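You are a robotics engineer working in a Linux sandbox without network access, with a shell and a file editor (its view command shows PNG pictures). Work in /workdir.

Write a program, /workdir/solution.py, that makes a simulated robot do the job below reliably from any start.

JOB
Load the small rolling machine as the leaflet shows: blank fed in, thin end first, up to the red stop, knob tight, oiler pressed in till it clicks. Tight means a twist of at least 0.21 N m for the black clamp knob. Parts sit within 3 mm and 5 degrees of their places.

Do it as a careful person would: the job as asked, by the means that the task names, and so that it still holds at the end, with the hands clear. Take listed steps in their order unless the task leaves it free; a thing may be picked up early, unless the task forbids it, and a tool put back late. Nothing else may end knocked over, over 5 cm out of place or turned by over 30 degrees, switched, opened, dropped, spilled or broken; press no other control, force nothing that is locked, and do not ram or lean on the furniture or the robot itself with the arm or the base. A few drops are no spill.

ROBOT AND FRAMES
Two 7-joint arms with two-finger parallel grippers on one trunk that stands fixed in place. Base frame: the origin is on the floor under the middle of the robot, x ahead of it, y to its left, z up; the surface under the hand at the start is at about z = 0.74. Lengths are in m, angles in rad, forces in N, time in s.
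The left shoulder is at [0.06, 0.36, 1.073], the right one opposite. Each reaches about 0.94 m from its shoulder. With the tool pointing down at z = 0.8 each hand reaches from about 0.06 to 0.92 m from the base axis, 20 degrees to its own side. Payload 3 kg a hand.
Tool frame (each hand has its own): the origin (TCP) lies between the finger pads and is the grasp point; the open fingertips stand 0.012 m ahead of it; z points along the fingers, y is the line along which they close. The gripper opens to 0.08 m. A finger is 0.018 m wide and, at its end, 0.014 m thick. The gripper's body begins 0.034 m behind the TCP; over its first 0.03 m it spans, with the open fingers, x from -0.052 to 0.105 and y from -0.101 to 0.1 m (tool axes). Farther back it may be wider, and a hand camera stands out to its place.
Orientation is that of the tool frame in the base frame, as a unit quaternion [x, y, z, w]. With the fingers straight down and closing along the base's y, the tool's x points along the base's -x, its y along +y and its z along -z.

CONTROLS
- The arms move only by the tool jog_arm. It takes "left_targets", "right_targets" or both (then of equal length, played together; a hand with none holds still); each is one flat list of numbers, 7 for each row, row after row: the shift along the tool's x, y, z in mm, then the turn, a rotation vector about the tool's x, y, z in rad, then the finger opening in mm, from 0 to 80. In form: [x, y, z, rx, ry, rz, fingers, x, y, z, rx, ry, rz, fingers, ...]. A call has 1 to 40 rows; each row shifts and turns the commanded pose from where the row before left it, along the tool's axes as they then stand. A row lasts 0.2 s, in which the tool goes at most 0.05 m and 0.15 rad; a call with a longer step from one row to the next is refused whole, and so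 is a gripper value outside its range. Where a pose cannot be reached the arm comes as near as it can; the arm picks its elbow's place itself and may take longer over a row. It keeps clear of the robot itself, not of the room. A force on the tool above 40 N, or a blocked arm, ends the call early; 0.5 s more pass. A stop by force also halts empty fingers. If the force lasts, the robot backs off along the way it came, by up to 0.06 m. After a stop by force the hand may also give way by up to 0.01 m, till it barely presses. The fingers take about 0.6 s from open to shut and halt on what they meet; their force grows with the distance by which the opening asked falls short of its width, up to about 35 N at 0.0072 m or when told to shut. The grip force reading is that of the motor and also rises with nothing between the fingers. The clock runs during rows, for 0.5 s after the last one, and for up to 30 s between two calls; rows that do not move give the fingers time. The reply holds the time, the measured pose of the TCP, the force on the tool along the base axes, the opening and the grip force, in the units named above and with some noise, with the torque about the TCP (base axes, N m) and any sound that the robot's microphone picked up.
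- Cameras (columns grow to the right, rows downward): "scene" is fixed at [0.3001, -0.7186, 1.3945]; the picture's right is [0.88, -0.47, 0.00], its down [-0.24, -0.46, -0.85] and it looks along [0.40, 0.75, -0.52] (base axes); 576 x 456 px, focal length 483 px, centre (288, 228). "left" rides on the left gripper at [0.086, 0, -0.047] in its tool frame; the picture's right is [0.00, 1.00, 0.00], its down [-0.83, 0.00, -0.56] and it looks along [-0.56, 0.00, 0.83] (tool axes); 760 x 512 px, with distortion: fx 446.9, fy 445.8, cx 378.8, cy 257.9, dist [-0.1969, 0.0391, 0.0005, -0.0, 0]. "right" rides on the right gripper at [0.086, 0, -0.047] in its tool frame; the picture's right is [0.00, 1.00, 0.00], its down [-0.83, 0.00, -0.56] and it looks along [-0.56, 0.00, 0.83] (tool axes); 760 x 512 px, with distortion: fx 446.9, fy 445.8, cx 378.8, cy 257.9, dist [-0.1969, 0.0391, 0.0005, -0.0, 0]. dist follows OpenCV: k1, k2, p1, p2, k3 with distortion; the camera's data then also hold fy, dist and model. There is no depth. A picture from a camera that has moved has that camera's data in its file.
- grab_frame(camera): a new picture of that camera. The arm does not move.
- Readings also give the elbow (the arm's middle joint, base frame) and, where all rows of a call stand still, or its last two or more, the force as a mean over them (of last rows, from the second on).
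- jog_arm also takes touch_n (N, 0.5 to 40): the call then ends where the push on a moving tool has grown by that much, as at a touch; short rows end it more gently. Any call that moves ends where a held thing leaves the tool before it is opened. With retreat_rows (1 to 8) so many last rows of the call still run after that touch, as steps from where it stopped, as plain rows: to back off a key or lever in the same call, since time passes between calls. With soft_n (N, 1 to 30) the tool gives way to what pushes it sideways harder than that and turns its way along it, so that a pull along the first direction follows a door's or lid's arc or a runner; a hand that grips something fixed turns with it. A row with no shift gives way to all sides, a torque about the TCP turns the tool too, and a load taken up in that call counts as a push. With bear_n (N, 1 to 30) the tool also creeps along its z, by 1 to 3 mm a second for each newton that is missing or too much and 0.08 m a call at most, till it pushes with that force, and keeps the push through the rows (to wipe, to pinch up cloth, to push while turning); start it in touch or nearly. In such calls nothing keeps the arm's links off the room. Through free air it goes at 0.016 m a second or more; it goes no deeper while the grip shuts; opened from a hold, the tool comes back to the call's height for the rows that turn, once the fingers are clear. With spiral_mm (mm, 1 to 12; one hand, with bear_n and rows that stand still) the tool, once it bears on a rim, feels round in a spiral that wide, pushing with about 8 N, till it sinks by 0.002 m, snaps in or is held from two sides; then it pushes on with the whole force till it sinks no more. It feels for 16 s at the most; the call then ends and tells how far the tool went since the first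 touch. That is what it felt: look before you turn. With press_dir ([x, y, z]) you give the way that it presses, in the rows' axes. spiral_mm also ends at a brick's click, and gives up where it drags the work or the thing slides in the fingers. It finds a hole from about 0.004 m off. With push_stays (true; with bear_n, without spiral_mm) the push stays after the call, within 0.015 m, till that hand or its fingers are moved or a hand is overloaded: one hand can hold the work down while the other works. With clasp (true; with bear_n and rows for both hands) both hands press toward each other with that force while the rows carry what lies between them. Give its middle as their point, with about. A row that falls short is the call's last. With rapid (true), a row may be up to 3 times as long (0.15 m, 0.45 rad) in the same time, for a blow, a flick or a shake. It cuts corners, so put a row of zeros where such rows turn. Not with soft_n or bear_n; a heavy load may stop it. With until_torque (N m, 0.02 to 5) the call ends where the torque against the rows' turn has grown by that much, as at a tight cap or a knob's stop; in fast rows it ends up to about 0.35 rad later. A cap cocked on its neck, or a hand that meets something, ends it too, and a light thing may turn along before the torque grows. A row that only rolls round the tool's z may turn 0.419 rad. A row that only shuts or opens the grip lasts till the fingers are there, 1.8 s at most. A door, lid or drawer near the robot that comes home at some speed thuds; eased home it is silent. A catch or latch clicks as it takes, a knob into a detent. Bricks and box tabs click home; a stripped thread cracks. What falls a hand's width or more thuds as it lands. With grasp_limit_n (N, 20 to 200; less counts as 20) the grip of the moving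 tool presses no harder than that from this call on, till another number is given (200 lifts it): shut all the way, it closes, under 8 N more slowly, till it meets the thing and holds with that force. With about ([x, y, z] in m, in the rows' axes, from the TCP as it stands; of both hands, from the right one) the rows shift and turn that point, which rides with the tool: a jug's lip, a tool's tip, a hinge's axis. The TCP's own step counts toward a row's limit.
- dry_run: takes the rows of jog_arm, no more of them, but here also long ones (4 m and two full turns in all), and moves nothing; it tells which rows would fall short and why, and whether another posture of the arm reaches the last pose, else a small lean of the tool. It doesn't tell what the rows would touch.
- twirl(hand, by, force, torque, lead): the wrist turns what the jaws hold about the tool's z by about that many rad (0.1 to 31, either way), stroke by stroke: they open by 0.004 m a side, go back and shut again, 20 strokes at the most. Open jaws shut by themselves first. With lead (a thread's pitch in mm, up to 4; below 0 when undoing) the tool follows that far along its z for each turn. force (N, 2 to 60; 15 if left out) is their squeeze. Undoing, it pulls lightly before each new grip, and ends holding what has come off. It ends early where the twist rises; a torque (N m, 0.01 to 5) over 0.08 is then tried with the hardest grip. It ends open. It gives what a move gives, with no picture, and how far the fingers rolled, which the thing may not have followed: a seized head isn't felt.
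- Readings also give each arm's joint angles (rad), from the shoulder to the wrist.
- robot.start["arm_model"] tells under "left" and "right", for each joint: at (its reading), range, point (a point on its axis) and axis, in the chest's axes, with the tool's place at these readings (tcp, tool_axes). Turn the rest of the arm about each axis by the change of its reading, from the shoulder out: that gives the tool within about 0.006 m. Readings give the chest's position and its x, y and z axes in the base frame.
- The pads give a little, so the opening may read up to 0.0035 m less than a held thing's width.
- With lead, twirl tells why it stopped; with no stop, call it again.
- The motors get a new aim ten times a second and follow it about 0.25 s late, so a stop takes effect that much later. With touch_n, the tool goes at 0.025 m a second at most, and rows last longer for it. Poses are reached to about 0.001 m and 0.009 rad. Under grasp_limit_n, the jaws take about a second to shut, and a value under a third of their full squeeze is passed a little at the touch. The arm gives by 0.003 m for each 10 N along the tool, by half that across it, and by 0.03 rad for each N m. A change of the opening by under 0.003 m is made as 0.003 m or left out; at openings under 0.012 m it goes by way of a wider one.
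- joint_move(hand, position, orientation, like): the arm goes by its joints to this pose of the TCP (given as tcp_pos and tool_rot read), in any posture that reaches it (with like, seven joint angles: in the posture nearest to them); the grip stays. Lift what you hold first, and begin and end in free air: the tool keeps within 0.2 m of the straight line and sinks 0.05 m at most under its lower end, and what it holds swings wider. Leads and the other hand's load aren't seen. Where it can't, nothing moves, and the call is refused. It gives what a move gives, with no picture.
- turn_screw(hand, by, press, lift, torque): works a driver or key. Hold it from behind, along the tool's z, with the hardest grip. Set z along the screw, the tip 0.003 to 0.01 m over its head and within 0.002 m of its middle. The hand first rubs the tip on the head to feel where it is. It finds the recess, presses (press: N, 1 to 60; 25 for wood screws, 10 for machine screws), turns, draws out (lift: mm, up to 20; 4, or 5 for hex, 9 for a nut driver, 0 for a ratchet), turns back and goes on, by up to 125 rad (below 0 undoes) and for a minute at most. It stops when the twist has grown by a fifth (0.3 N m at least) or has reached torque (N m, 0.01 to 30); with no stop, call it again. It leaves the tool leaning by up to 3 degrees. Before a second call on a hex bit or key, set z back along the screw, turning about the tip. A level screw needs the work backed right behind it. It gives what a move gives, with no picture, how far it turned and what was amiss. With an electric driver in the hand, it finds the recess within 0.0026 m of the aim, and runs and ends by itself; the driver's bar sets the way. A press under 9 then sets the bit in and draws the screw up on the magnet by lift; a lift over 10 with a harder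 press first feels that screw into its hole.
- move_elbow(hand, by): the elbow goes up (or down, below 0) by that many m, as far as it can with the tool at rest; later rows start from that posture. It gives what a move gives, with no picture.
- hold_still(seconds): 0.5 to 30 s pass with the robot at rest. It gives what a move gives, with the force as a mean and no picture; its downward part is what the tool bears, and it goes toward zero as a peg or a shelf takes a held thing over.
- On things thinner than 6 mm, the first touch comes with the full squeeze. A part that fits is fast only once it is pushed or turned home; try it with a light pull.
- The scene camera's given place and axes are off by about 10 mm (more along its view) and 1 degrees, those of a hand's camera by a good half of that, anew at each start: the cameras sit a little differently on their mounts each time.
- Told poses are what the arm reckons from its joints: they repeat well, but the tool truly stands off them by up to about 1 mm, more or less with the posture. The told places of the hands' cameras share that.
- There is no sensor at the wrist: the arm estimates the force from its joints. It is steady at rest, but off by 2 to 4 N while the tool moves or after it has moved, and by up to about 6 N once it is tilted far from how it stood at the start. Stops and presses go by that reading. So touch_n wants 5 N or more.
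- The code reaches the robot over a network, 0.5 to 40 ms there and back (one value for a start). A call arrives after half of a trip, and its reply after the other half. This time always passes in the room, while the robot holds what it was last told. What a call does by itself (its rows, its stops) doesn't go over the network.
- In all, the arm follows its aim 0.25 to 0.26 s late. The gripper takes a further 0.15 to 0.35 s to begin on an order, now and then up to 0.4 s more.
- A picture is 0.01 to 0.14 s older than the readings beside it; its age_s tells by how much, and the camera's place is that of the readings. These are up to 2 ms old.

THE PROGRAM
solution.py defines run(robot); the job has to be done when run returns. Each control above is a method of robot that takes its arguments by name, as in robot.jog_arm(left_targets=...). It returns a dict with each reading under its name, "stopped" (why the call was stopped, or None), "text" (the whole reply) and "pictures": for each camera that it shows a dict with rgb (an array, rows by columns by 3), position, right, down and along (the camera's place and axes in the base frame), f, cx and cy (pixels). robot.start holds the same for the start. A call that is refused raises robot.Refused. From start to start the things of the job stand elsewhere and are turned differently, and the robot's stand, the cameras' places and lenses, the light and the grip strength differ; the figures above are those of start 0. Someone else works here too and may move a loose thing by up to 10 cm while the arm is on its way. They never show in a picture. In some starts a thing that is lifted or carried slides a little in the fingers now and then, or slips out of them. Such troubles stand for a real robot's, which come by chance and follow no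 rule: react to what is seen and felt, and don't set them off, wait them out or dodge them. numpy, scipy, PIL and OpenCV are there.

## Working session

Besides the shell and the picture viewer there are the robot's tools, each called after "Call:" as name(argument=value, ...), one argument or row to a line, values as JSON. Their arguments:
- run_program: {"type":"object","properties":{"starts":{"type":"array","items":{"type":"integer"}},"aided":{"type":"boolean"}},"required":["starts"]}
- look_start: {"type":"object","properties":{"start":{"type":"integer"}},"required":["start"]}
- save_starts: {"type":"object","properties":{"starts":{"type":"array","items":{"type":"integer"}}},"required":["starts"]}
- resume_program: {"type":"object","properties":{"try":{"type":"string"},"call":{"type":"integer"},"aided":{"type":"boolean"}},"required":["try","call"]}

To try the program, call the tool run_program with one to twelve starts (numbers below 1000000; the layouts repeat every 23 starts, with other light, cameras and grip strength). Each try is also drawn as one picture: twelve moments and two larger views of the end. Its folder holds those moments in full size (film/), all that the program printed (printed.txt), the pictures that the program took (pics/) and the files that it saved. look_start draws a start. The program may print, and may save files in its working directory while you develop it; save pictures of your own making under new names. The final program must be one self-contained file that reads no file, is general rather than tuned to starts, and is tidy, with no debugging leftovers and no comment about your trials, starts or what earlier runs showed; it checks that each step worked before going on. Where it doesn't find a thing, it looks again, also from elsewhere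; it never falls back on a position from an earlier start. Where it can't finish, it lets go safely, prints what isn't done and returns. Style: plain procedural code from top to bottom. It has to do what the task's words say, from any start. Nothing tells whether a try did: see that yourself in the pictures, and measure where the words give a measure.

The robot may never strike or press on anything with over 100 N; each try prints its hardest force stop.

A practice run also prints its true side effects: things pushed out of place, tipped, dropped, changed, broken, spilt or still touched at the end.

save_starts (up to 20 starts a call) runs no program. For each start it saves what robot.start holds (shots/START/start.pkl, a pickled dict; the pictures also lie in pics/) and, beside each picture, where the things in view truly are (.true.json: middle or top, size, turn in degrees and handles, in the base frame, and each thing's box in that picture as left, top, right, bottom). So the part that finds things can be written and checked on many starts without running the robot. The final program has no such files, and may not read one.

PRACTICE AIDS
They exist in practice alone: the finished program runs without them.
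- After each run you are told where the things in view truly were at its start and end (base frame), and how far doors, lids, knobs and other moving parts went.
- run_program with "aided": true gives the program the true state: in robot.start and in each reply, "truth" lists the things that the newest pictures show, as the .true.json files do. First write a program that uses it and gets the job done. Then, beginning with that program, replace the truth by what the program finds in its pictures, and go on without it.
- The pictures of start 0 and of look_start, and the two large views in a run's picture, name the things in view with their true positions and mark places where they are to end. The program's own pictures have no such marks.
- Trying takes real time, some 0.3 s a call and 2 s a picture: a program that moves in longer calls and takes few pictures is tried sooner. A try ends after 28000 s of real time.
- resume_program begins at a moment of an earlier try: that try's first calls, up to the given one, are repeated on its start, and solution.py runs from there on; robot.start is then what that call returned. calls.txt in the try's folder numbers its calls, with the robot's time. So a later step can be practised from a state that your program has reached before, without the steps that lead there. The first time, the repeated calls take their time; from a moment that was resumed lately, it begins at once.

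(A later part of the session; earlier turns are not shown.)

```bash
cd /workdir; cat src/80_act.py
```

```text
# ---------------------------------------------------------------- keeping track of the parts

SEEN = 0.3                            # the merit from which a fit counts
FINE = [(3, 5), (3, 0), (2, 0), (2, 0)]
SEARCH_ORDER = ("pusher", "stop", "front rest", "rear rest", "guard", "blank", "bush", "oiler", "knob")
FEED = 120.0                          # the blank is laid down so far short of the stop
WAY_IN = {"bush": (-18, 3), "blank": (-FEED - 25, 5), "knob": (-3, 11), "oiler": (-3, 6)}    # along each one's own axis


def place_of(name):
    return SCENE["machine"] @ PLACES[name]


def is_round(name):
    return SECTORS[kind(name)] == 36


def apart(name, pose, other):
    """How far two poses of a part differ, in mm and in degrees, leaving out turns that change nothing."""
    distance = np.linalg.norm(middle_of(name, pose) - middle_of(name, other))
    if is_round(name):
        return distance, angle_between(pose[:3, 2], other[:3, 2])
    return distance, min(miss(twin, other)[1] for twin in twins(kind(name), pose))


def nearest_twin(name, pose, to, any_turn=False):
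    """The pose among those that look like this one that is turned least from another."""
    if is_round(name) or any_turn:
        return frame(pose[:3, 3], upright(to, EZ, pose[:3, 2])[:3, :3])
    return min(twins(kind(name), pose), key=lambda twin: miss(twin, to)[1])


def steadied(views):
    """The machine as these views have it, which were taken near one another and share the arm's small error."""
    return refine(MACHINE, SCENE["machine"], views, surroundings()[1:], [1, 1, 1, 6e-4, 6e-4, 1.5e-3], FINE,
                  pivot=views[-1]["tool"][:3, 3])


def lose(name):
    LAST_SEEN[name] = middle_of(name, PARTS.pop(name))


def fit_near(name, guesses, views):
    """The best fit of a part on the machine, close to one of these poses."""
    model, others = model_of(name), surroundings(name)
    spread = [1.5, 1.5, 1.5, *np.array([0.3, 0.3, 3]) / model["radius"]]
    return max((judge(kind(name), refine(model, guess, views, others, spread, FINE), views, others) for guess in guesses),
               key=lambda fit: fit["evidence"])


def find(name, views, near=None):
    """Looks for a part in these views, and notes where it is; one that was seen before may be on its way into its place."""
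    fits = [fit for fit in search(kind(name), views, surroundings(), near) if fit["evidence"] > 50]
    if name in LAST_SEEN:
        ways = product(np.arange(*WAY_IN.get(name, (0, 1)), 3), (0, 20, 40) if name == "knob" else (0,))
        fits.append(fit_near(name, [place_of(name) @ shift(0, 0, z) @ turn(EZ, yaw) for z, yaw in ways], views))
    for fit in sorted(fits, key=lambda f: -f["evidence"]):
        log("   find", name, "%.2f %.0f" % (fit["merit"], fit["evidence"]), p6(fit["pose"]))
        if fit["merit"] > SEEN:
            PARTS[name] = fit["pose"]
            return True
    return False


def views_round(point):
    """Pictures of one spot from several sides, taken by the nearer hand."""
    hand = min(JAWS, key=lambda h: np.linalg.norm(point - SHOULDER[h]))
    sides = [(0, 78, 330), (55, 58, 330), (0, 45, 330), (-55, 58, 330)]
    views = [view for side in sides for view in look_at(hand, point, *side)]
    for view in views:
        view["off"] = inv(camera(view)) @ SCENE["machine"] @ inv(steadied([view])) @ camera(view)
    return views


def shows(view, name):
    """Whether a view takes in enough of a part, where it is thought to be, to tell if it is there."""
    return len(seen_edges(model_of(name), PARTS[name], view, surroundings(name))[0]) >= 50


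def review(views, names):
    """Fits these parts anew where the views show enough of them; one that has gone counts as missing."""
    for name in names:
        others = surroundings(name)
        shown = sum(len(seen_edges(model_of(name), PARTS[name], view, others)[0]) for view in views)
        if shown > 0.8 * sum(len(seen_edges(model_of(name), PARTS[name], {**view, "fingers": []}, [])[0]) for view in views) \
                and any(project(view, carry(PARTS[name], model_of(name)["corners"]))[1].all() for view in views):
            fit = best_fit(kind(name), [PARTS[name]], views, others)
            log("   review", name, "%.2f" % fit["merit"], np.round(apart(name, fit["pose"], PARTS[name]), 1))
            if fit["merit"] < 0.15:
                lose(name)


def find_near(name, spot):
    views = views_round(np.array([*spot[:2], SCENE["bench"] + 20]))
    review(views, loose_parts())
    return find(name, views, spot)


def clues(name, views):
    """The spots that show the part's colour, and where no other part of that colour is known to be."""
    alike = [middle_of(other)[:2] for other in PARTS if PAINT[kind(other)][0] == PAINT[kind(name)][0]]
    spots = [] if name == "blank" else colour_spots(kind(name), views)
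    return [spot for spot in spots if all(np.linalg.norm(spot - middle) > 25 for middle in alike)][:3]


def find_missing():
    """Looks for each missing part: where it was, then all over the bench, then closely wherever its colour shows."""
    for name in [n for n in SEARCH_ORDER if n not in PARTS]:
        if name in LAST_SEEN and find_near(name, LAST_SEEN[name]):
            continue
        views = survey()
        review(views, loose_parts())
        if not find(name, views) and not any(find_near(name, spot) for spot in clues(name, views)):
            raise Trouble(f"the {name} is not to be seen")
    if len(PARTS) < len(PLACES):
        find_missing()


# ---------------------------------------------------------------- picking up

def feel(hand, target, force, stride=2.0):
    """Goes slowly to a pose, and stops where it meets something."""
    return follow(hand, line(AIM[hand], target, stride), touch_n=force)


def lower(hand, target):
    """Goes down among things, to a pose on the way to which nothing should be met."""
    if feel(hand, target, 10, 5) and miss(tool_pose(hand), target)[0] > 3.5:
        raise Trouble(f"the {hand} hand met something on its way down")


def hover(hand, tool):
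    """The pose above this one from which the hand travels."""
    if hand in HELD:
        return raised(tool, max(lift_to_travel(hand, tool[None])[0], 24))
    return raised(tool, max(SCENE["bench"] + TRAVEL_Z - carry(tool, load_points(hand))[:, 2].min(), 30))


def rise(hand):
    """Lifts the hand straight up to the height at which it travels."""
    start = AIM[hand]
    move(hand, line(start, raised(start, 14), 7) + line(raised(start, 14), hover(hand, start), 30), still=1)


def look_again(name, views):
    """Fits a part anew to close views, the last of which has to bear it out."""
    fit = best_fit(kind(name), [PARTS[name]], views, surroundings(name))
    fit = judge(kind(name), fit["pose"], views[-1:], surroundings(name))
    log("   again", name, "%.2f" % fit["merit"], p6(fit["pose"]), np.round(apart(name, fit["pose"], PARTS[name]), 2))
    if fit["merit"] < SEEN:
        lose(name)
        raise Trouble(f"the {name} is no longer where it was")
    PARTS[name] = fit["pose"]


def approach(plan):
    """Brings the open hand close over the part, with a look at it and its neighbours; gives the tool pose that grips it."""
    name, hand = plan["name"], plan["hand"]
    expected, tool = PARTS[name], plan["start"] @ inv(plan["in_hand"])
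    before = tool @ shift(0, 0, -plan["back"])
    JAWS[hand] = max(plan["opening"], 64)
    travel(hand, hover(hand, before))
    views = [snap(hand)]
    if not shows(views[0], name):
        views = look_at(hand, middle_of(name), 0, 70, 280) or views
        travel(hand, hover(hand, before))
    look_again(name, views)
    review(views, [n for n in loose_parts() if n != name and np.linalg.norm(middle_of(n) - tool[:3, 3]) < 220])
    if len(PARTS) < len(PLACES):
        raise Trouble("a part has been moved")
    low = max(lift_needed(hand, before[None], 12, 12)[0], 40 - plan["back"])
    if low < tool_pose(hand)[2, 3] - before[2, 3] - 20:
        move(hand, line(AIM[hand], raised(before, low), 14), still=1)
        views.append(snap(hand))
        if shows(views[-1], name):
            look_again(name, views)
    if max(apart(name, PARTS[name], expected)) > 5:
        raise Trouble(f"the {name} lies otherwise than it seemed")
    return nearest_twin(name, PARTS[name], expected) @ inv(expected) @ tool


def grip(plan):
    """Closes the fingers on the part as planned; gives the tool pose from which they went in."""
    name, hand = plan["name"], plan["hand"]
    tool = approach(plan)
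    before = tool @ shift(0, 0, -plan["back"])
    set_jaws(hand, plan["opening"])
    move(hand, line(AIM[hand], raised(before, max(lift_needed(hand, before[None], 5, 4)[0], 0)), 14))
    lose(name)
    stopped = follow(hand, line(AIM[hand], before, 4.5) + line(before, tool, 4.5), touch_n=9)
    slide = inv(tool_pose(hand)) @ tool
    log("   down", stopped, p6(inv(slide)), reading(hand, "force"))
    if stopped and np.linalg.norm(slide[:3, 3]) > 3.5:
        follow(hand, line(AIM[hand], AIM[hand] @ shift(0, 0, -plan["back"]), 5))
        raise Trouble(f"the fingers met something on their way to the {name}")
    set_jaws(hand, 0)
    log("   grip", width(hand), plan["width"], reading(hand, "grip_force"), reading(hand, "force"))
    if not -4.5 < width(hand) - plan["width"] < (9 if plan["askew"] else 3.5):
        set_jaws(hand, plan["opening"])
        follow(hand, line(AIM[hand], before, 5))
        raise Trouble(f"the fingers did not close on the {name} as they should")
    HELD[hand] = name, frame(slide[:3, 3] * (1, 0, 1), rot(rotvec(slide) * EY)) @ plan["in_hand"]    # the pads line it up
    OUTLINES.pop(hand, None)
    return before


def pick(plan):
    """Takes a part up, the way the fingers came; a bush that hangs in its holder is drawn out first."""
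    name, hand = plan["name"], plan["hand"]
    before = grip(plan)
    if name != "blank":
        look_at_load(hand)
    own = (inv(place_of(name)) @ held_pose(hand))[:3, 3]
    if name == "bush" and np.hypot(*own[:2]) < 9 and own[2] > -30:
        before = frame(place_of(name)[:3, 2] * (-30 - own[2])) @ AIM[hand]
    if follow(hand, line(AIM[hand], before, 4) + line(before, raised(before, 8), 4.5), touch_n=16):
        raise Trouble(f"the {name} is caught")
    rise(hand)
    look_at_load(hand)


# ---------------------------------------------------------------- putting down

TWISTING = ("stop", "guard", "knob")  # these are held by a round grip, and may turn in it
SLIDES = [shift(-0.85 * far, 0, 0.5 * far) @ turn(EY, pitch) for far in (-3, 0, 3) for pitch in (-4, 0, 4)]
FAR_SLIDES = [shift(x, 0, z) @ turn(EY, pitch) for x in (-6, 0, 6) for z in (-4, 3, 10) for pitch in (-30, -15, 0, 15, 30)]


def held_pose(hand):
    return tool_pose(hand) @ HELD[hand][1]


def tool_for(hand, pose):
    """The tool pose that brings the held part to this pose."""
    return pose @ inv(HELD[hand][1])


def fit_held(hand, model, view, slides, twists):
    """Fits a held part, which counts as unmoved unless a slide or a twist fits clearly better; gives its support too."""
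    (name, in_hand), tool, others = HELD[hand], view["tool"], surroundings()

    def fit(guess, play, passes):
        spread = [play, 0.5, play, 0.004 * play, 0.0015 * play ** 3, 0.02 if name in TWISTING else 0.004]
        pose = refine(model, guess, [view], others, spread, passes, tool[:3, :3], tool[:3, 3])
        support, count = edge_support(model, pose, [view], others)
        distance, angle = miss(inv(pose) @ tool, inv(in_hand))
        doubt = min(0.1 * distance + 0.05 * angle, 0.1 if name == "blank" else 0.22) * (play > 1)
        return support * min(1, count / 20) - doubt, support, pose

    fits = [fit(tool @ in_hand, 1, FINE)]
    if fits[0][1] < 0.7:
        fits += [fit(tool @ slide @ in_hand, 3, [(4, 14)] + FINE) for slide in slides]
        fits += [fit(pose, 3, [(4, 8)] + FINE) for *_, pose in sorted(fits[1:], key=lambda f: -f[1])[:4]]
    if fits[0][1] < 0.85 and name in TWISTING:
        fits += [fit(tool @ in_hand @ turn(EZ, side * twist), 1, FINE) for twist in twists for side in (-1, 1)]
    fits[0] = fits[0][0] + 0.08, *fits[0][1:]
    return max(fits, key=lambda f: f[0])[1:]


def look_at_load(hand):
    """Follows the held part's pose in the hand by a new picture; gives that view, in which the part hides things."""
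    name, view = HELD[hand][0], snap(hand)
    model, others, before = model_of(name), surroundings(), held_pose(hand)
    if len(seen_edges(model, before, view, others)[0]) > min(0.6 * len(seen_edges(model, before, view, [])[0]), 150):
        changes = (SLIDES, (1.5, 3, 4.5, 6)) if hand in OUTLINES or name == "blank" else ((), ())
        support, pose = fit_held(hand, OUTLINES.get(hand, model), view, *changes)
        log("   in hand", name, hand in OUTLINES, "%.2f" % support, p6(inv(view["tool"]) @ pose @ inv(HELD[hand][1])))
        if support < 0.4:
            sags = [frame(-far * view["tool"][2, :3] * (1, 0, 1)) for far in range(2, 15, 2)]
            support, pose = fit_held(hand, model, view, SLIDES + FAR_SLIDES + sags, range(2, 17, 2))
            log("   slid", name, "%.2f" % support, p6(inv(view["tool"]) @ pose @ inv(HELD[hand][1])))
            OUTLINES.pop(hand, None)
        if support > SEEN:
            HELD[hand] = name, inv(view["tool"]) @ pose
            outline = traced(model, pose, view, others)
            if len(outline["at"]) >= 20:
                OUTLINES.setdefault(hand, outline)
    return {**view, "fingers": view["fingers"] + [({**model, "slack": -1.0}, held_pose(hand))]}


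def bring(plan, way, depth):
    """Brings the held part before the plan's end, which it is to enter by depth along way; gives that end as last seen."""
    hand, name = plan["hand"], plan["name"]
    in_machine, before = inv(SCENE["machine"]) @ plan["end"], frame(-way * (depth + 4))
    travel(hand, hover(hand, tool_for(hand, before @ plan["end"])))
    views = []
    for _ in range(5):
        views.append(look_at_load(hand))
        machine = steadied(views[:2])
        log("   machine", carry(machine @ inv(SCENE["machine"]), plan["end"][:3, 3]) - plan["end"][:3, 3], p6(inv(SCENE["machine"]) @ machine)[3:])
        goal = nearest_twin(name, machine @ in_machine, held_pose(hand), name == "knob")
        off = miss(held_pose(hand), before @ goal)
        log("   off", np.round(off, 2))
        if off[0] < 3 and off[1] < 1.5:
            return goal
        if not hand_fits(hand, tool_for(hand, goal), plan["release"]):
            break
        ready = tool_for(hand, before @ goal)
        above = raised(ready, max(tool_pose(hand)[2, 3] - ready[2, 3], 8))
        move(hand, line(AIM[hand], above))
        lower(hand, raised(ready, 6))
        move(hand, [ready], still=1)
    raise Trouble(f"the {name} has slid too far in the fingers")


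def short_of(hand, goal, way):
    return (goal[:3, 3] - held_pose(hand)[:3, 3]) @ way


def rub_in(hand, goal, press):
    """Presses the held part down on its rim by so many mm and swings its foot round in growing circles, till it sinks."""
    arm = 100.0 if HELD[hand][0] == "pusher" else 1000.0    # the stud holds the pusher's top, so it has to tilt
    on_rim, pivot = tool_pose(hand), frame(goal[:3, 3] + EZ * arm)
    for steps in np.arange(48).reshape(-1, 8):
        follow(hand, [raised(pivot, -press) @ turn(heading(40 * k), np.degrees((1.3 + k / 24) / arm))
                      @ turn(EZ, 0.8 * np.sin(1.7 * k)) @ inv(pivot) @ on_rim for k in steps])
        log("   rub", p6(inv(goal) @ held_pose(hand)))
        if tool_pose(hand)[2, 3] < on_rim[2, 3] - 0.6 * press:
            break
    follow(hand, [raised(tool_pose(hand), -press)])


def offsets(count, step=1.0, twists=(0,)):
    """Small changes to try one after another, the least first: each is two shifts across an opening, and a twist."""
    changes = [(step * u, step * v, twist) for u, v, twist in product(range(-3, 4), range(-3, 4), twists)]
    return sorted(changes, key=lambda change: np.hypot(*change[:2]) + abs(change[2]) / 4)[:count]


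def find_opening(hand, goal, way, depth, sure, tries, press=0):
    """Touches the held part to its opening, a little off each time, till it goes in by sure; gives the goal as found."""
    across = SCENE["machine"][:3, 0]
    for number, (u, v, twist) in enumerate(tries):
        aim = frame(u * across + v * np.cross(across, way)) @ goal @ turn(EZ, twist)
        clear = frame(-way * (depth + 2.5 - short_of(hand, aim, way) + (AIM[hand] - tool_pose(hand))[:3, 3] @ way)) @ AIM[hand]
        if number % 5 == 4 or number and press:
            move(hand, line(AIM[hand], clear), still=1)
            look_at_load(hand)
        move(hand, [clear] + line(clear, tool_for(hand, frame(-way * (depth + 2.5)) @ aim)))
        feel(hand, tool_for(hand, frame(-way * (depth - sure - 2)) @ aim), 6, 2.2)
        log("   peck", np.round((u, v, twist), 2), bool(LINK["reply"]["stopped"]), "in %.1f" % (depth - short_of(hand, aim, way)), p6(held_pose(hand) @ inv(aim) @ frame(aim[:3, 3])) - np.r_[aim[:3, 3], 0, 0, 0], reading(hand, "force"))
        if press and short_of(hand, aim, way) > depth - sure:
            rub_in(hand, aim, press)
            aim = frame(way * short_of(hand, aim, way)) @ held_pose(hand)
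        if short_of(hand, aim, way) < depth - sure:
            return aim
    move(hand, line(AIM[hand], tool_for(hand, frame(-way * (depth + 4)) @ goal), 5))
    raise Trouble(f"the {HELD[hand][0]} does not go into its place")


def slide_in(hand, goal, way, depth):
    """Pushes the held part on along its bore, each time on the line into which the bore has led it."""
    for _ in range(3):
        feel(hand, tool_for(hand, frame(way * short_of(hand, goal, way)) @ held_pose(hand)), 12)
        log("   slide", p6(inv(goal) @ held_pose(hand)), reading(hand, "force"))
        if short_of(hand, goal, way) < 2.5:
            return
    follow(hand, line(AIM[hand], tool_for(hand, frame(-way * (depth + 4)) @ goal), 4))
    raise Trouble(f"the {HELD[hand][0]} sticks")


def push_home(hand, goal, way, force):
    """Pushes the held part on till it seats."""
    feel(hand, tool_for(hand, frame(way * force / 2.5) @ goal), force, 1.5)
    log("   home", bool(LINK["reply"]["stopped"]), "short %.1f" % short_of(hand, goal, way), reading(hand, "force"))
    look_at_load(hand)
    if short_of(hand, goal, way) > 2.3:
        raise Trouble(f"the {HELD[hand][0]} has not seated")


def let_go(hand, opening):
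    """Opens the jaws, notes where the part was left, and lifts the hand clear; gives a view of the part."""
    follow(hand, line(AIM[hand], tool_pose(hand)))
    name, pose = HELD[hand][0], held_pose(hand)
    del HELD[hand]
    PARTS[name] = pose
    set_jaws(hand, opening)
    move(hand, line(AIM[hand], raised(AIM[hand], 25), 7), still=1)
    view = snap(hand)
    rise(hand)
    return view


def set_down(plan):
    """Stands or lays the held part on the bench, and sees how it has come to rest."""
    hand, name = plan["hand"], plan["name"]
    tilt = angle_between(plan["end"][:3, 2], EZ)
    if plan["askew"] or all(abs(tilt - abs(degrees)) > 1 for _, degrees in STANCES[kind(name)]):
        return set_down_roughly(plan)
    goal = bring(plan, -EZ, 4)
    feel(hand, tool_for(hand, raised(goal, -4)), 6, 1.5)
    look_again(name, [let_go(hand, plan["release"])])


def set_down_roughly(plan):
    """Sets a part on the bench that was taken askew or will tip there, to be looked for afterwards."""
    hand, tool = plan["hand"], tool_for(plan["hand"], plan["end"])
    travel(hand, hover(hand, tool))
    lower(hand, raised(tool, 14))
    feel(hand, raised(tool, -4), 6, 1.5)
    let_go(hand, max(plan["release"], width(hand) + 14))
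    lose(plan["name"])


def put_back(hand):
    """Puts what the hand holds down on the bench: level if the hand's shape allows that, else a little tipped."""
    look_at_load(hand)
    name, in_hand = HELD[hand]
    poses, spot_costs = set_down_poses(name, held_pose(hand)[:3, 3])
    level = np.reshape([twins(kind(name), pose) for pose in poses], (-1, 4, 4)) @ inv(in_hand)
    obstacles = obstacle_map(surroundings())
    for tip, fall in product((0, 8, -8, 16, -16, 28, -28, 45, -45), (0, 5, 10)):
        tools = level @ turn(EY, tip)
        tools[:, 2, 3] = SCENE["bench"] + fall - (tools[:, 2, :3] @ carry(in_hand, model_of(name)["corners"]).T).min(1)
        cost = np.where(above_bench(tools), np.repeat(spot_costs, SECTORS[kind(name)]) + ease(hand, tools), np.inf)
        best = np.argsort(cost)[:150]
        tight, openings = room_for(hand, tools[best], np.full(len(best), width(hand)), obstacles)
        if np.isfinite(cost[best] + tight).any():
            k = (cost[best] + tight).argmin()
            log("   put back", tip, fall)
            return set_down({"hand": hand, "name": name, "end": tools[best[k]] @ in_hand, "release": openings[k], "askew": tip or fall})
    raise Trouble(f"there is no place to put the {name} down")


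# ---------------------------------------------------------------- pushing with the shut fingers

def obstacles_round(name):
    """The obstacles with this part among them, and without it."""
    return obstacle_map(surroundings()), obstacle_map(surroundings(name))


def fingers_at(points, way, reach, with_part, without):
    """The best hand and pose for touching one of these points and pushing on along way so far, with their cost."""
    azimuth = np.degrees(np.arctan2(way[1], way[0]))
    stances = np.array([turn(EY, -lean) @ turn(EX, side) @ turn(EZ, azimuth + yaw) @ DOWN @ shift(0, 0, -7)
                        for lean in range(0, 46, 5) for side in (0, -20, 20) for yaw in (0, 90, 180, 270)])
    tips = FINGER_SKIN[FINGER_SKIN[:, 2] >= 0]
    stances[:, :3, 3] -= np.outer((carry_all(stances, np.vstack([tips, tips * (1, -1, 1)])) @ way).max(1), way)
    tools = np.vstack([frame(point) @ stances for point in points])
    checks = [(frame(-way * 8) @ tools, with_part)] + [(frame(way * s) @ tools, without) for s in np.linspace(0, reach, 8)]
    costs = {}
    for hand in JAWS:
        cost = np.max([ease(hand, there) for there, _ in checks], 0) + (tools[:, 2, 3] - tools[:, 2, 3].min()) / 10
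        gaps = np.where(np.isfinite(cost), GAPS[-1], 0)
        for there, near in checks:
            there = there[gaps > 0]
            gaps[gaps > 0] = np.min([gaps[gaps > 0], gap_of(near, body_points(hand, there), 0.7),
                                     gap_of(near, carry_all(there, finger_points(0)), 0)], 0)
        costs[hand] = cost + np.where(gaps > 0, 10 / gaps.clip(min=1), np.inf)
    hand = min(costs, key=lambda h: costs[h].min())
    return costs[hand].min(), hand, tools[costs[hand].argmin()]


def taking_costs(name, shifts):
    """For each of these shifts of a part, the least cost in a sample of its grasps from above."""
    grasps, obstacles = GRASPS[kind(name)], obstacle_map(surroundings(name))
    tools = (twins(kind(name), PARTS[name])[:, None] @ grasps["poses"]).reshape(-1, 4, 4)
    some = np.argsort(np.where(above_bench(tools), tools[:, 2, 2] + np.abs(tools[:, 2, 1]), 2))[:240:5]
    widths, own_costs = (np.resize(grasps[key], len(tools))[some] for key in ("widths", "costs"))
    costs = []
    for moved in (frame(way) @ tools[some] for way in shifts):
        hand = min(JAWS, key=lambda h: ease(h, moved).min())
        costs.append((ease(hand, moved) + room_for(hand, moved, widths, obstacles)[0] + own_costs).min())
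    return np.array(costs)


def pushes(name):
    """Straight pushes that make a part easier to take, the best first: the gain, the way and the length of each."""
    heights, points = height_map(surroundings(name)), carry(PARTS[name], SKINS[kind(name)])
    ground = cv2.erode(heights, np.ones((7, 7)))
    sunk = (height_at(ground, points) - points[:, 2]).clip(0) + 2
    grid = np.dstack(np.meshgrid(*[corner + np.arange(size) for corner, size in zip(MAP_CORNER, MAP_SIZE)], indexing="ij"))
    room = ndimage.distance_transform_edt(over_bench(grid) & (heights < points[:, 2].min() - SCENE["bench"] + 8)).clip(max=50)
    lengths, found = np.arange(0, 161, 5), []
    for way in map(heading, range(0, 360, 10)):
        moved = points + lengths[:, None, None] * way
        free = ((height_at(ground, moved) - moved[..., 2] < sunk) & (over_bench(moved) >= over_bench(points))).all(1).cumprod()
        away = np.min([np.linalg.norm(moved.mean(1)[:, :2] - SHOULDER[hand][:2], axis=1) for hand in JAWS], 0)
        worth = height_at(room, moved).mean(1) - 0.2 * (away - 740).clip(0) - 0.04 * lengths
        found += [(worth[k] - worth[0], way, lengths[k]) for k in (2, 4, 7, 11, 16, 23, 32) if free[k]]
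    eased = 30 - taking_costs(name, [way * length for _, way, length in found]).clip(max=30)
    return sorted([(gain / 2 + more, *push) for (gain, *push), more in zip(found, eased)], key=lambda push: -push[0])


def plan_push(name, way, length, with_part, without):
    """How the shut fingers can get behind a part and push it so far."""
    points, middle = carry(PARTS[name], SKINS[kind(name)]), middle_of(name)
    strip = points[np.abs((points - middle) @ np.cross(EZ, way)) < 14]
    rear = strip[(strip - middle) @ way < ((strip - middle) @ way).min() + 8]
    low, high = rear[:, 2].min(), rear[:, 2].max()
    touch = (middle + way * ((rear - middle) @ way).min()) * (1, 1, 0)
    heights = np.linspace(min(low + 7, high), min(low + 30, high), 3)
    cost, hand, tool = fingers_at([touch + EZ * z for z in heights], way, length, with_part, without)
    return {"name": name, "hand": hand, "cost": cost, "tool": tool, "shift": way * length, "act": push}


def plan_drag(name, way, length, with_part, without):
    """How the blank can be pinched, wherever there is room along it, and dragged so far."""
    sweeps = [(frame(way * length * share), np.eye(4), without) for share in (0.25, 0.5, 0.75, 1)]
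    choices = options(name, [PARTS[name]], with_part, sweeps, grasps=DRAGS)
    return {**best_move(name, choices, choices), "cost": least(choices), "shift": way * length, "act": drag}


def plan_nudge(name):
    """The best of the pushes for which there is room for the hand."""
    best, best_worth, obstacles = None, -np.inf, obstacles_round(name)
    for number, (gain, way, length) in enumerate(pushes(name)[:60]):
        if gain - 2 < best_worth:
            break
        for planner in [plan_push] + [plan_drag] * (name == "blank" and number < 12):
            plan = planner(name, way, length, *obstacles)
            log("   push", planner.__name__, "%.1f" % gain, way, length, "%.1f" % plan["cost"])
            if gain - plan["cost"] > best_worth:
                best, best_worth = plan, gain - plan["cost"]
    if best is None:
        lose(name)
        raise Trouble(f"the {name} can neither be taken nor pushed")
    return best


def push(plan):
    hand, name, tool, way = plan["hand"], plan["name"], plan["tool"], unit(plan["shift"])
    behind = frame(-8 * way) @ tool
    JAWS[hand] = 0.0
    travel(hand, hover(hand, behind))
    lose(name)
    lower(hand, behind)
    feel(hand, frame(plan["shift"]) @ tool, 12, 4)
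    LAST_SEEN[name] += tool_pose(hand)[:3, 3] - tool[:3, 3]
    move(hand, line(AIM[hand], frame(-6 * way) @ tool_pose(hand), 3))
    rise(hand)


def drag(plan):
    grip(plan)
    feel(plan["hand"], frame(plan["shift"] + 1.5 * EZ) @ AIM[plan["hand"]], 12, 4)
    let_go(plan["hand"], plan["opening"])
    lose(plan["name"])


def nudge(name):
    """Moves a part that cannot be taken over the bench into more room, to be looked for there."""
    plan = plan_nudge(name)
    plan["act"](plan)
```

```bash
cd /workdir; cat src/70_plan.py src/40_room.py
```

```text
# ---------------------------------------------------------------- choosing a grasp

MOST_LEAN = 66.0
EXTRA_MOVE = 8.0                      # the cost of each further move by way of the bench
SPREADS = (8, 14, 24)                 # by how much the jaws may be opened beyond a part's width


def grasp_set(part_kind, pinches):
    """Grasps as tool poses in the part's frame, from (point, line of closing, width, cost, how far back the TCP may lie)."""
    poses, widths, costs = [], [], []
    for point, closing, span, cost, depths in pinches:
        hand = np.vstack([HAND_SKIN[HAND_SKIN[:, 2] > -110], finger_points(span + 5)])[::2]
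        for pitch, flip, depth in product(range(0, 360, 10), (0, 180), depths):
            pose = upright(frame(point), EY, closing) @ turn(EY, pitch) @ turn(EZ, flip) @ shift(0, 0, -depth)
            if depth_in(MODELS[part_kind], carry(pose, hand)).max() < -1.5:
                poses.append(pose), widths.append(span), costs.append(cost + 0.1 * depth)
    return {"poses": np.array(poses), "widths": np.array(widths), "costs": np.array(costs)}


def heading(degrees):
    return turn(EZ, degrees)[:3, 0]


GRASPS = {part_kind: grasp_set(part_kind, pinches) for part_kind, pinches in {
    "rest": [((0, 0, 36), EY, 24, 0.0, (0,)), ((0, 0, 46), EX, 40, 0.1, (0, 6)), ((0, 0, 30), EX, 40, 0.6, (0,)),
             ((12, 0, 51), EY, 24, 1.0, (0, 4, 7)), ((0, 0, 12), EX, 40, 1.0, (3, 7)), ((0, 0, 12), EY, 24, 1.0, (0,))],
    "stop": [((0, 0, 100.5), heading(yaw), 26, 0.0, (0, 7)) for yaw in range(0, 90, 15)]
            + [((0, 0, z), EX, 19.6, 1.0, (4, 8)) for z in (14, 44, 72)],
    "bush": [((0, 0, -6), EY, 34, 0.0, (0, 4, 10)), ((0, 0, -10.5), EY, 34, 0.6, (0, 5)), ((0, 0, 17), EY, 26, 0.5, (0, 6)),
             ((0, 0, 7), EZ, 38, 1.0, (0, 4, 8))],
    "blank": [((0, 0, z), EY, 14, abs((z + 5) / 21) ** 3, (3, 6, 8)) for z in (-54, -42, -30, -15, 3, 21, 32, 44, 56)],
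    "pusher": [((0, 0, 56), EX, 50, 0.0, (0, 5)), ((12, 0, 56), EY, 36, 0.3, (0, 5)), ((0, 0, 36), EX, 50, 1.0, (0,)),
               ((0, 0, 12), EX, 50, 1.0, (0,)), ((12, 0, 30), EY, 36, 1.0, (0,)), ((0, 0, 12), EY, 36, 1.0, (0,))],
    "knob": [((0, 0, 17), heading(yaw), 33, 0.0, (0, 3, 6)) for yaw in (0, 15, 30, 45)]
            + [((0, 0, 12), heading(yaw), 33, 1.5, (7,)) for yaw in (0, 30)] + [((0, 0, 12), EZ, 24, 1.5, (3, 7))],
    "oiler": [((0, 0, 30), EY, 24, 0.0, (0, 3, 6, 8)), ((0, 0, 23), EY, 24, 1.5, (3, 6)), ((0, 0, 37), EY, 24, 1.0, (3, 6)),
              ((0, 0, 23), EZ, 46, 1.0, (2, 6))],
    "guard": [((0, 0, 119), heading(yaw), 24, 0.0, (0,)) for yaw in range(0, 180, 15)],
}.items()}
DRAGS = grasp_set("blank", [((0, 0, z), EY, 14, 0.0, (3, 7, 10)) for z in range(-138, 121, 16)])    # too far out to lift it by


def twins(part_kind, pose):
    """All poses in which the part looks just as it does in this one."""
    if SECTORS[part_kind] == 36 and abs(pose[2, 2]) < 0.9:
        across = unit(np.cross(EZ, pose[:3, 2]))
        pose = frame(pose[:3, 3], np.c_[across, np.cross(pose[:3, 2], across), pose[:3, 2]])
    return np.array([pose @ turn(EZ, 360 * k / SECTORS[part_kind]) for k in range(SECTORS[part_kind])])


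def ease(hand, tools):
    """The cost of each tool pose by its lean and by the arm's limits, there and lifted from there."""
    lean = np.degrees(np.arccos((-tools[:, 2, 2]).clip(-1, 1)))
    lifted = tools.copy()
    lifted[:, 2, 3] = np.maximum(tools[:, 2, 3] + 60, SCENE["bench"] + 230)
    cost = np.maximum(strain(hand, tools), strain(hand, lifted)) + (lean / 35) ** 2 + 6 * tools[:, 2, 1] ** 2
    return np.where(lean < MOST_LEAN, cost, np.inf)


def above_bench(tools):
    lowest = (tools[..., 2, :3] @ HAND["corners"].T).min(-1) - 3
    return np.minimum(lowest, (tools[..., 2, :3] @ FINGER["corners"].T).min(-1) - 1) + tools[..., 2, 3] > SCENE["bench"]


def room_for(hand, tools, widths, obstacles):
    """The cost of each tool pose by how near it comes to things, and the opening that keeps it clearest."""
    def fingers(spread):
        return carry_all(tools[able], finger_points(0) + (widths[able] + spread).clip(max=80)[:, None, None] * sides)

    body, sides = gap_of(obstacles, body_points(hand, tools), 0.7), np.sign(finger_points(2)[:, 1:2]) * EY / 2
    able = body >= 3
    shut = fingers(1)
    able[able] = (shut[..., 2] > height_at(SCENE["ground"], shut)).all(1)
    gaps = np.zeros((len(SPREADS), len(tools)))
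    gaps[:, able] = [gap_of(obstacles, fingers(spread), 0).clip(max=8) for spread in SPREADS]
    with np.errstate(divide="ignore"):
        return 12 / body + 5 / gaps.max(0), (widths + np.array(SPREADS)[gaps.argmax(0)]).clip(max=80)


def hand_fits(hand, tool, opening):
    """Whether the hand can stand at this pose with its jaws so far open."""
    points = np.vstack([body_points(hand, tool[None])[0], carry(tool, finger_points(opening))])
    return np.isfinite(strain(hand, tool[None], 0.3)[0]) and (points[:, 2] > height_at(height_map(surroundings()), points)).all()


def out_of_sight(tools, point, heights):
    """For each tool pose, whether something stands between its camera and this point."""
    eyes = carry_all(tools, CAMERA_IN_TOOL[None, :3, 3])
    sight = eyes + (point - eyes) * np.linspace(0, 0.85, 16)[:, None]
    return (height_at(heights, sight) > sight[..., 2]).any(1)


def options(name, poses, obstacles, sweeps=(), watched=None, grasps=None):
    """For each hand and grasp of a part at any of these poses: the least cost, with its tool pose and opening.

    Sweeps are further poses of the hand, each as a change in the base frame, one in the tool's, and the obstacles there;
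    watched is a point that the camera should see, with the heights of what may hide it."""
    grasps = grasps or GRASPS[kind(name)]
    tools = np.vstack([twins(kind(name), pose) for pose in poses])[:, None] @ grasps["poses"]
    choices = {}
    for hand in JAWS:
        cost = np.where(above_bench(tools), ease(hand, tools.reshape(-1, 4, 4)).reshape(tools.shape[:2]), np.inf)
        if watched is not None:
            cost += 2 * out_of_sight(tools.reshape(-1, 4, 4), *watched).reshape(cost.shape)
        cost[cost > np.sort(cost, 0)[:max(10, len(tools) // 3)][-1]] = np.inf
        opening = np.zeros(cost.shape)
        twin, grasp = np.nonzero(np.isfinite(cost))
        for first in range(0, len(twin), 100):
            some = twin[first:first + 100], grasp[first:first + 100]
            tight, opening[some] = room_for(hand, tools[some], grasps["widths"][some[1]], obstacles)
            for change, own_change, beside in sweeps:
                there = change @ tools[some] @ own_change
                tight = np.maximum(tight, room_for(hand, there, grasps["widths"][some[1]], beside)[0] + 0.3 * ease(hand, there))
            cost[some] += tight
        best = cost.argmin(0), np.arange(cost.shape[1])
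        choices[hand] = {**grasps, "cost": cost[best] + grasps["costs"] / 2, "tool": tools[best], "opening": opening[best], "back": 0}
    return choices


def options_at(name, pose):
    return options(name, [pose], obstacle_map(surroundings(name) + [(model_of(name), pose)]))


def least(choices):
    return min(choice["cost"].min() for choice in choices.values())


def start_options(name, left_out=()):
    """The grasps of a part from above; failing those, the ones reached along the fingers, or else a little askew."""
    pose, middle, same = PARTS[name], middle_of(name), np.eye(4)
    with_part = obstacle_map(surroundings(name, *left_out) + [(model_of(name), pose)])
    choices = options(name, [pose], with_part)
    if np.isfinite(least(choices)):
        return choices
    without = obstacle_map(surroundings(name, *left_out))
    choices = options(name, [pose], without, [(same, shift(0, 0, -15), without), (same, shift(0, 0, -32), with_part)])
    if np.isfinite(least(choices)) or name in ("blank", "guard"):
        return {hand: {**choice, "cost": choice["cost"] + 3, "back": 32} for hand, choice in choices.items()}
    if abs(pose[2, 2]) < 0.35:
        pose = upright(frame(middle, pose[:3, :3]), EZ, unit(pose[:3, 2] * (1, 1, 0))) @ frame(-model_of(name)["middle"])
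    choices = options(name, spun(pose, middle, (-18, -9, 0, 9, 18)), with_part)
    return {hand: {**choice, "cost": choice["cost"] + 4} for hand, choice in choices.items()}


def best_move(name, starts, ends):
    """The hand and the grasp that serve best at both ends of a move."""
    costs = {hand: starts[hand]["cost"] + ends[hand]["cost"] for hand in JAWS}
    hand = min(costs, key=lambda h: costs[h].min())
    k = costs[hand].argmin()
    in_hand = inv(starts[hand]["poses"][k])
    start = starts[hand]["tool"][k] @ in_hand
    return {"name": name, "hand": hand, "cost": costs[hand][k], "in_hand": in_hand, "width": starts[hand]["widths"][k],
            "start": start, "opening": starts[hand]["opening"][k], "back": starts[hand]["back"],
            "askew": apart(name, PARTS[name], start)[1] > 4,
            "end": ends[hand]["tool"][k] @ in_hand, "release": ends[hand]["opening"][k]}


def free_spots(name, near, count):
    """Places on the bench, well apart, each with a cost by its room and how far it is from the edges, the robot and near."""
    heights = height_map(surroundings(name))
    taken = (height_at(heights, PLAN) > SCENE["bench"] + 1) | ~SCENE["top"]
    for other in set(PARTS) - {name}:
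        taken |= np.linalg.norm(PLAN - middle_of(other)[:2], axis=-1) < 15
    taken |= (np.abs(PLAN - carry(SCENE["machine"], (0, -200, 0))[:2]) < (60, 200)).all(-1)    # the lane of the feed
    room = ndimage.distance_transform_edt(~taken) * CELL
    needed = {"blank": 16, "guard": 55}.get(name, 35)
    away = np.min([np.linalg.norm(PLAN - SHOULDER[hand][:2], axis=-1) for hand in JAWS], 0)
    inland = ndimage.distance_transform_edt(SCENE["top"]) * CELL
    cost = ((90 - room).clip(0) + 0.6 * (130 - inland).clip(0) + 0.15 * (away - 620).clip(0)
            + 0.08 * np.linalg.norm(PLAN - near[:2], axis=-1)) / 25
    cost, spots = np.where(room > needed, cost - cost[room > needed].min(initial=99), np.inf), []
    while len(spots) < count and np.isfinite(cost.min()):
        spots.append((PLAN[np.unravel_index(cost.argmin(), cost.shape)], cost.min()))
        cost[np.linalg.norm(PLAN - spots[-1][0], axis=-1) < 90] = np.inf
    return spots


def set_down_poses(name, near, spared=()):
    """Poses in which the part could be put down on the bench, clear of all and well clear of the spared, and their costs."""
    heights = widened(height_map(surroundings(name)), 12) + widened(height_map([(model_of(n), PARTS[n]) for n in spared]), 55)
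    poses, costs = [], []
    for spot, cost in free_spots(name, near, 9 if name in ("blank", "guard") else 6):
        for lie in PUT_DOWN[kind(name)]:
            for yaw in range(0, 360 // SECTORS[kind(name)] if lie[1] % 180 == 0 else 360, 30):
                pose = shift(*spot, SCENE["bench"]) @ turn(EZ, yaw) @ stance(kind(name), *lie)
                points = carry(pose, SKINS[kind(name)])
                if height_at(heights, points).max() < SCENE["bench"] + 1 and over_bench(points).all():
                    poses.append(pose), costs.append(cost)
    return poses, np.array(costs)


def rough_costs(name, pose):
    """For each hand and grasp, the least cost of a part at this pose on an empty bench."""
    poses = twins(kind(name), pose)
    tools = poses[::3 if len(poses) > 6 else 1, None] @ GRASPS[kind(name)]["poses"]
    costs = np.full((2, *tools.shape[:2]), np.inf)
    able = above_bench(tools) & (tools[..., 2, 2] < 0)
    costs[:, able] = [ease(hand, tools[able]) for hand in JAWS]
    return costs.min(1) + GRASPS[kind(name)]["costs"] / 2


def cheapest_chain(first, between, last, spot_costs):
    """The cheapest way from start to goal over one to three set-down poses, given each one's costs by hand and grasp."""
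    onward = [last]
    for _ in range(3):
        to_goal = spot_costs + (between + onward[-1]).min(1)
        onward.append(np.minimum(last, EXTRA_MOVE + (between + to_goal[:, None]).min(0)))
    chain, here, total = [], first, None
    for after in onward[2::-1]:
        costs = (between + here).min(1) + spot_costs + (between + after).min(1)
        if chain and (here + last).min() <= EXTRA_MOVE + costs.min():
            break
        total = costs.min() if total is None else total
        chain.append(costs.argmin())
        here = between[chain[-1]]
    return total, chain


def by_way_of_bench(name, starts, ends, spared):
    """The best first move to a place on the bench from where the goal can be reached, in one more move or several."""
    def both(choices):
        return np.concatenate([choices[hand]["cost"] for hand in JAWS])

    poses, spot_costs = set_down_poses(name, middle_of(name), spared)
    between, checked = np.array([rough_costs(name, pose).ravel() + 2.2 for pose in poses]), {}
    while poses and len(checked) < 60:
        total, chain = cheapest_chain(both(starts), between, both(ends), spot_costs)
        unchecked = [k for k in chain if k not in checked]
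        if np.isinf(total):
            break
        if not unchecked:
            log("   chain", len(chain), len(checked))
            return {**best_move(name, starts, checked[chain[0]]), "cost": total}
        checked[unchecked[0]] = options_at(name, poses[unchecked[0]])
        between[unchecked[0]] = both(checked[unchecked[0]])
    return {"cost": np.inf}

# ---------------------------------------------------------------- what is known of the room

SCENE = {"bench": 740.0, "top": None, "machine": None, "leaflet": None, "ground": None}
PARTS = {}                            # the pose of each loose part, by its name
LAST_SEEN = {}                        # for a part that has gone missing, where it last was
DONE = []                             # the parts that are fitted
HELD = {}                             # for a hand that holds a part: its name and its pose in the tool's frame
OUTLINES = {}                         # for such a hand: the part's edges as its camera has traced them
MAP_CORNER, MAP_SIZE = np.array([400.0, -800.0]), (800, 1500)
GAPS = np.array([1, 2, 3, 5, 8, 12, 20])
TRAVEL_Z = 140.0                      # an empty hand travels this high, above any loose part
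CARRY_GAP = 20.0                      # a load goes only this far above what is under it, so that it cannot fall far


def kind(name):
    return name.split()[-1]


def model_of(name):
    return MODELS[kind(name)]


def loose_parts():
    return [name for name in PARTS if name not in DONE]


def surroundings(*left_out):
    """The things that may hide something or stand in the way, each as its model and its pose."""
    fixed = [(m, SCENE[key]) for m, key in ((MACHINE, "machine"), (LEAFLET, "leaflet")) if SCENE[key] is not None]
    return fixed + [(model_of(name), pose) for name, pose in PARTS.items() if name not in left_out]


def height_map(things):
    """For each mm of the bench, how high these things stand on it."""
    heights = np.zeros(MAP_SIZE, np.float32)
    for model, pose in things:
        for part in model["solids"]:
            corners = carry(pose, part["corners"]) - (*MAP_CORNER, SCENE["bench"])
            low = np.floor(corners[:, :2].min(0)).astype(int).clip(0, MAP_SIZE)
            high = (np.ceil(corners[:, :2].max(0)).astype(int) + 1).clip(0, MAP_SIZE)
            x, y = np.ogrid[low[0]:high[0], low[1]:high[1]]
            top = np.full(high - low, np.inf)
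            for a, b, c, d in ConvexHull(corners).equations:
                if c > 1e-3:
                    top = np.minimum(top, (0.3 * np.hypot(a, b) - d - a * x - b * y) / c)
            for a, b, d in ConvexHull(corners[:, :2]).equations:
                top[a * x + b * y + d > 0.3] = 0
            patch = heights[low[0]:high[0], low[1]:high[1]]
            patch[:] = np.maximum(patch, top)
    return heights


def widened(heights, gap):
    return cv2.dilate(heights, cv2.getStructuringElement(cv2.MORPH_ELLIPSE, (2 * gap + 1,) * 2))


def obstacle_map(things):
    """The height map, widened by each of the gaps."""
    layers = [height_map(things)]
    for step in np.diff(np.r_[0, GAPS]):
        layers.append(widened(layers[-1], int(step)))
    return np.array(layers[1:])


def height_at(heights, points):
    row, column = ((points[..., k] + (0.5 - MAP_CORNER[k])).astype(np.int32).clip(0, MAP_SIZE[k] - 1) for k in (0, 1))
    return heights.reshape(*heights.shape[:-2], -1).take(row * MAP_SIZE[1] + column, -1) + np.float32(SCENE["bench"])


def carry_all(poses, points):
    return points @ poses[:, :3, :3].transpose(0, 2, 1) + poses[:, None, :3, 3]


def gap_of(obstacles, points, headroom):
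    """For each set of points, the widest of the gaps that they keep; headroom is the share of it kept from above."""
    spare = (points[..., 2].astype(np.float32) - height_at(obstacles, points)).min(-1).T
    return np.where(spare >= np.maximum(GAPS * headroom, 0.8), GAPS, 0).max(-1)


# ---------------------------------------------------------------- what the arms can reach

SHOULDER = {}
ROLL_MIDDLE, ROLL_SWING = {"left": 45.0, "right": -45.0}, 164.0
UPPER_ARM, FOREARM, WRIST_OFFSET, WRIST_BACK = 326.6, 392.8, 88.0, 207.0
DOWN = np.diag([-1.0, 1.0, -1.0, 1.0])
HAND_SKIN, FINGER_SKIN = skin(HAND["solids"], 9.0), skin(FINGER["solids"], 4.0)
HAND_SKIN = HAND_SKIN[depth_in(HAND, HAND_SKIN) < 1]
WRIST_SKIN = np.vstack([ring(-EZ * 66 * np.cos(a), EZ, 66 * np.sin(a), n) for a, n in ((0, 1), (0.5, 8), (1, 14), (1.5, 18))])


def posture(hand, tools):
    """For each tool pose: the reach to spare, the wrist's roll and its bend to spare, and its two joints."""
    z = tools[:, :3, 2]
    back = tools[:, :3, 3] - WRIST_BACK * z
    along = ((back - SHOULDER[hand]) * z).sum(1)
    across = back - SHOULDER[hand] - along[:, None] * z
    radius = np.linalg.norm(across, axis=1)
    out = across / radius[:, None]
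    stretch = np.hypot(along, radius - WRIST_OFFSET)
    roll = np.degrees(np.arctan2((out * tools[:, :3, 1]).sum(1), -(out * tools[:, :3, 0]).sum(1)))
    corner = np.arccos(((FOREARM ** 2 + stretch ** 2 - UPPER_ARM ** 2) / (2 * FOREARM * stretch)).clip(-1, 1))
    return {"stretch": stretch, "reach": np.minimum(UPPER_ARM + FOREARM - stretch, stretch - 220),
            "roll": (roll - ROLL_MIDDLE[hand] + 180) % 360 - 180,
            "bend": np.degrees(np.arctan2(radius - WRIST_OFFSET, along) - corner) + 21,
            "joints": np.stack([back, back - WRIST_OFFSET * out], 1)}


def strain(hand, tools, caution=1.0):
    """A cost for each tool pose that grows toward the arm's limits and is endless close to them."""
    arm = posture(hand, tools)
    spare = np.array([arm["reach"], ROLL_SWING - np.abs(arm["roll"]), arm["bend"]]) - caution * np.array([[4], [14], [4]])
    cost = (3 * np.exp(-spare.clip(0) / np.array([[14], [14], [8]]))).sum(0)
    return np.where((spare > 0).all(0), cost, np.inf)


def finger_points(opening):
    one = FINGER_SKIN + EY * opening / 2
    return np.vstack([one, one * (1, -1, 1)])


def body_points(hand, tools):
    wrist = posture(hand, tools)["joints"][:, :, None] + WRIST_SKIN
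    return np.concatenate([carry_all(tools, HAND_SKIN), wrist.reshape(len(tools), 2 * len(WRIST_SKIN), 3)], 1)


def lean_and_yaw(tool):
    """A tool's turn, split into a turn about the vertical and then a lean."""
    level = upright(tool, EZ, -EZ)[:3, :3]
    return rotvec(tool[:3, :3] @ level.T), np.arctan2(-level[0, 1], level[1, 1])


def sweep(hand, start, end):
    """Poses, three to a row, along the straight way between two; the hand turns the way round that its wrist allows."""
    (lean0, yaw0), (lean1, yaw1) = lean_and_yaw(start), lean_and_yaw(end)
    ways = []
    for swing in (yaw1 - yaw0 + np.pi) % (2 * np.pi) - np.pi + np.array([0, -2 * np.pi, 2 * np.pi]):
        count = 3 * int(1 + max(np.linalg.norm(end[:3, 3] - start[:3, 3]) / 41, np.hypot(swing, np.linalg.norm(lean1 - lean0)) / 0.125))
        ways.append(np.array([frame(start[:3, 3] * (1 - s) + end[:3, 3] * s,
                                    rot(lean0 * (1 - s) + lean1 * s) @ rot(EZ * (yaw0 + swing * s)) @ DOWN[:3, :3])
                              for s in np.linspace(0, 1, count + 1)]))
        if np.abs(np.diff(posture(hand, ways[-1])["roll"])).max() < 180:
            return ways[-1]
    return ways[0]


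def line(start, end, stride=42.0, swing=0.13):
    """Poses in even steps from one pose to another, without the first."""
    way, spin = end[:3, 3] - start[:3, 3], rotvec(end[:3, :3] @ start[:3, :3].T)
    count = int(max(np.linalg.norm(way) / stride, np.linalg.norm(spin) / swing)) + 1
    return [frame(start[:3, 3] + way * s, rot(spin * s) @ start[:3, :3]) for s in np.arange(1, count + 1) / count]
```

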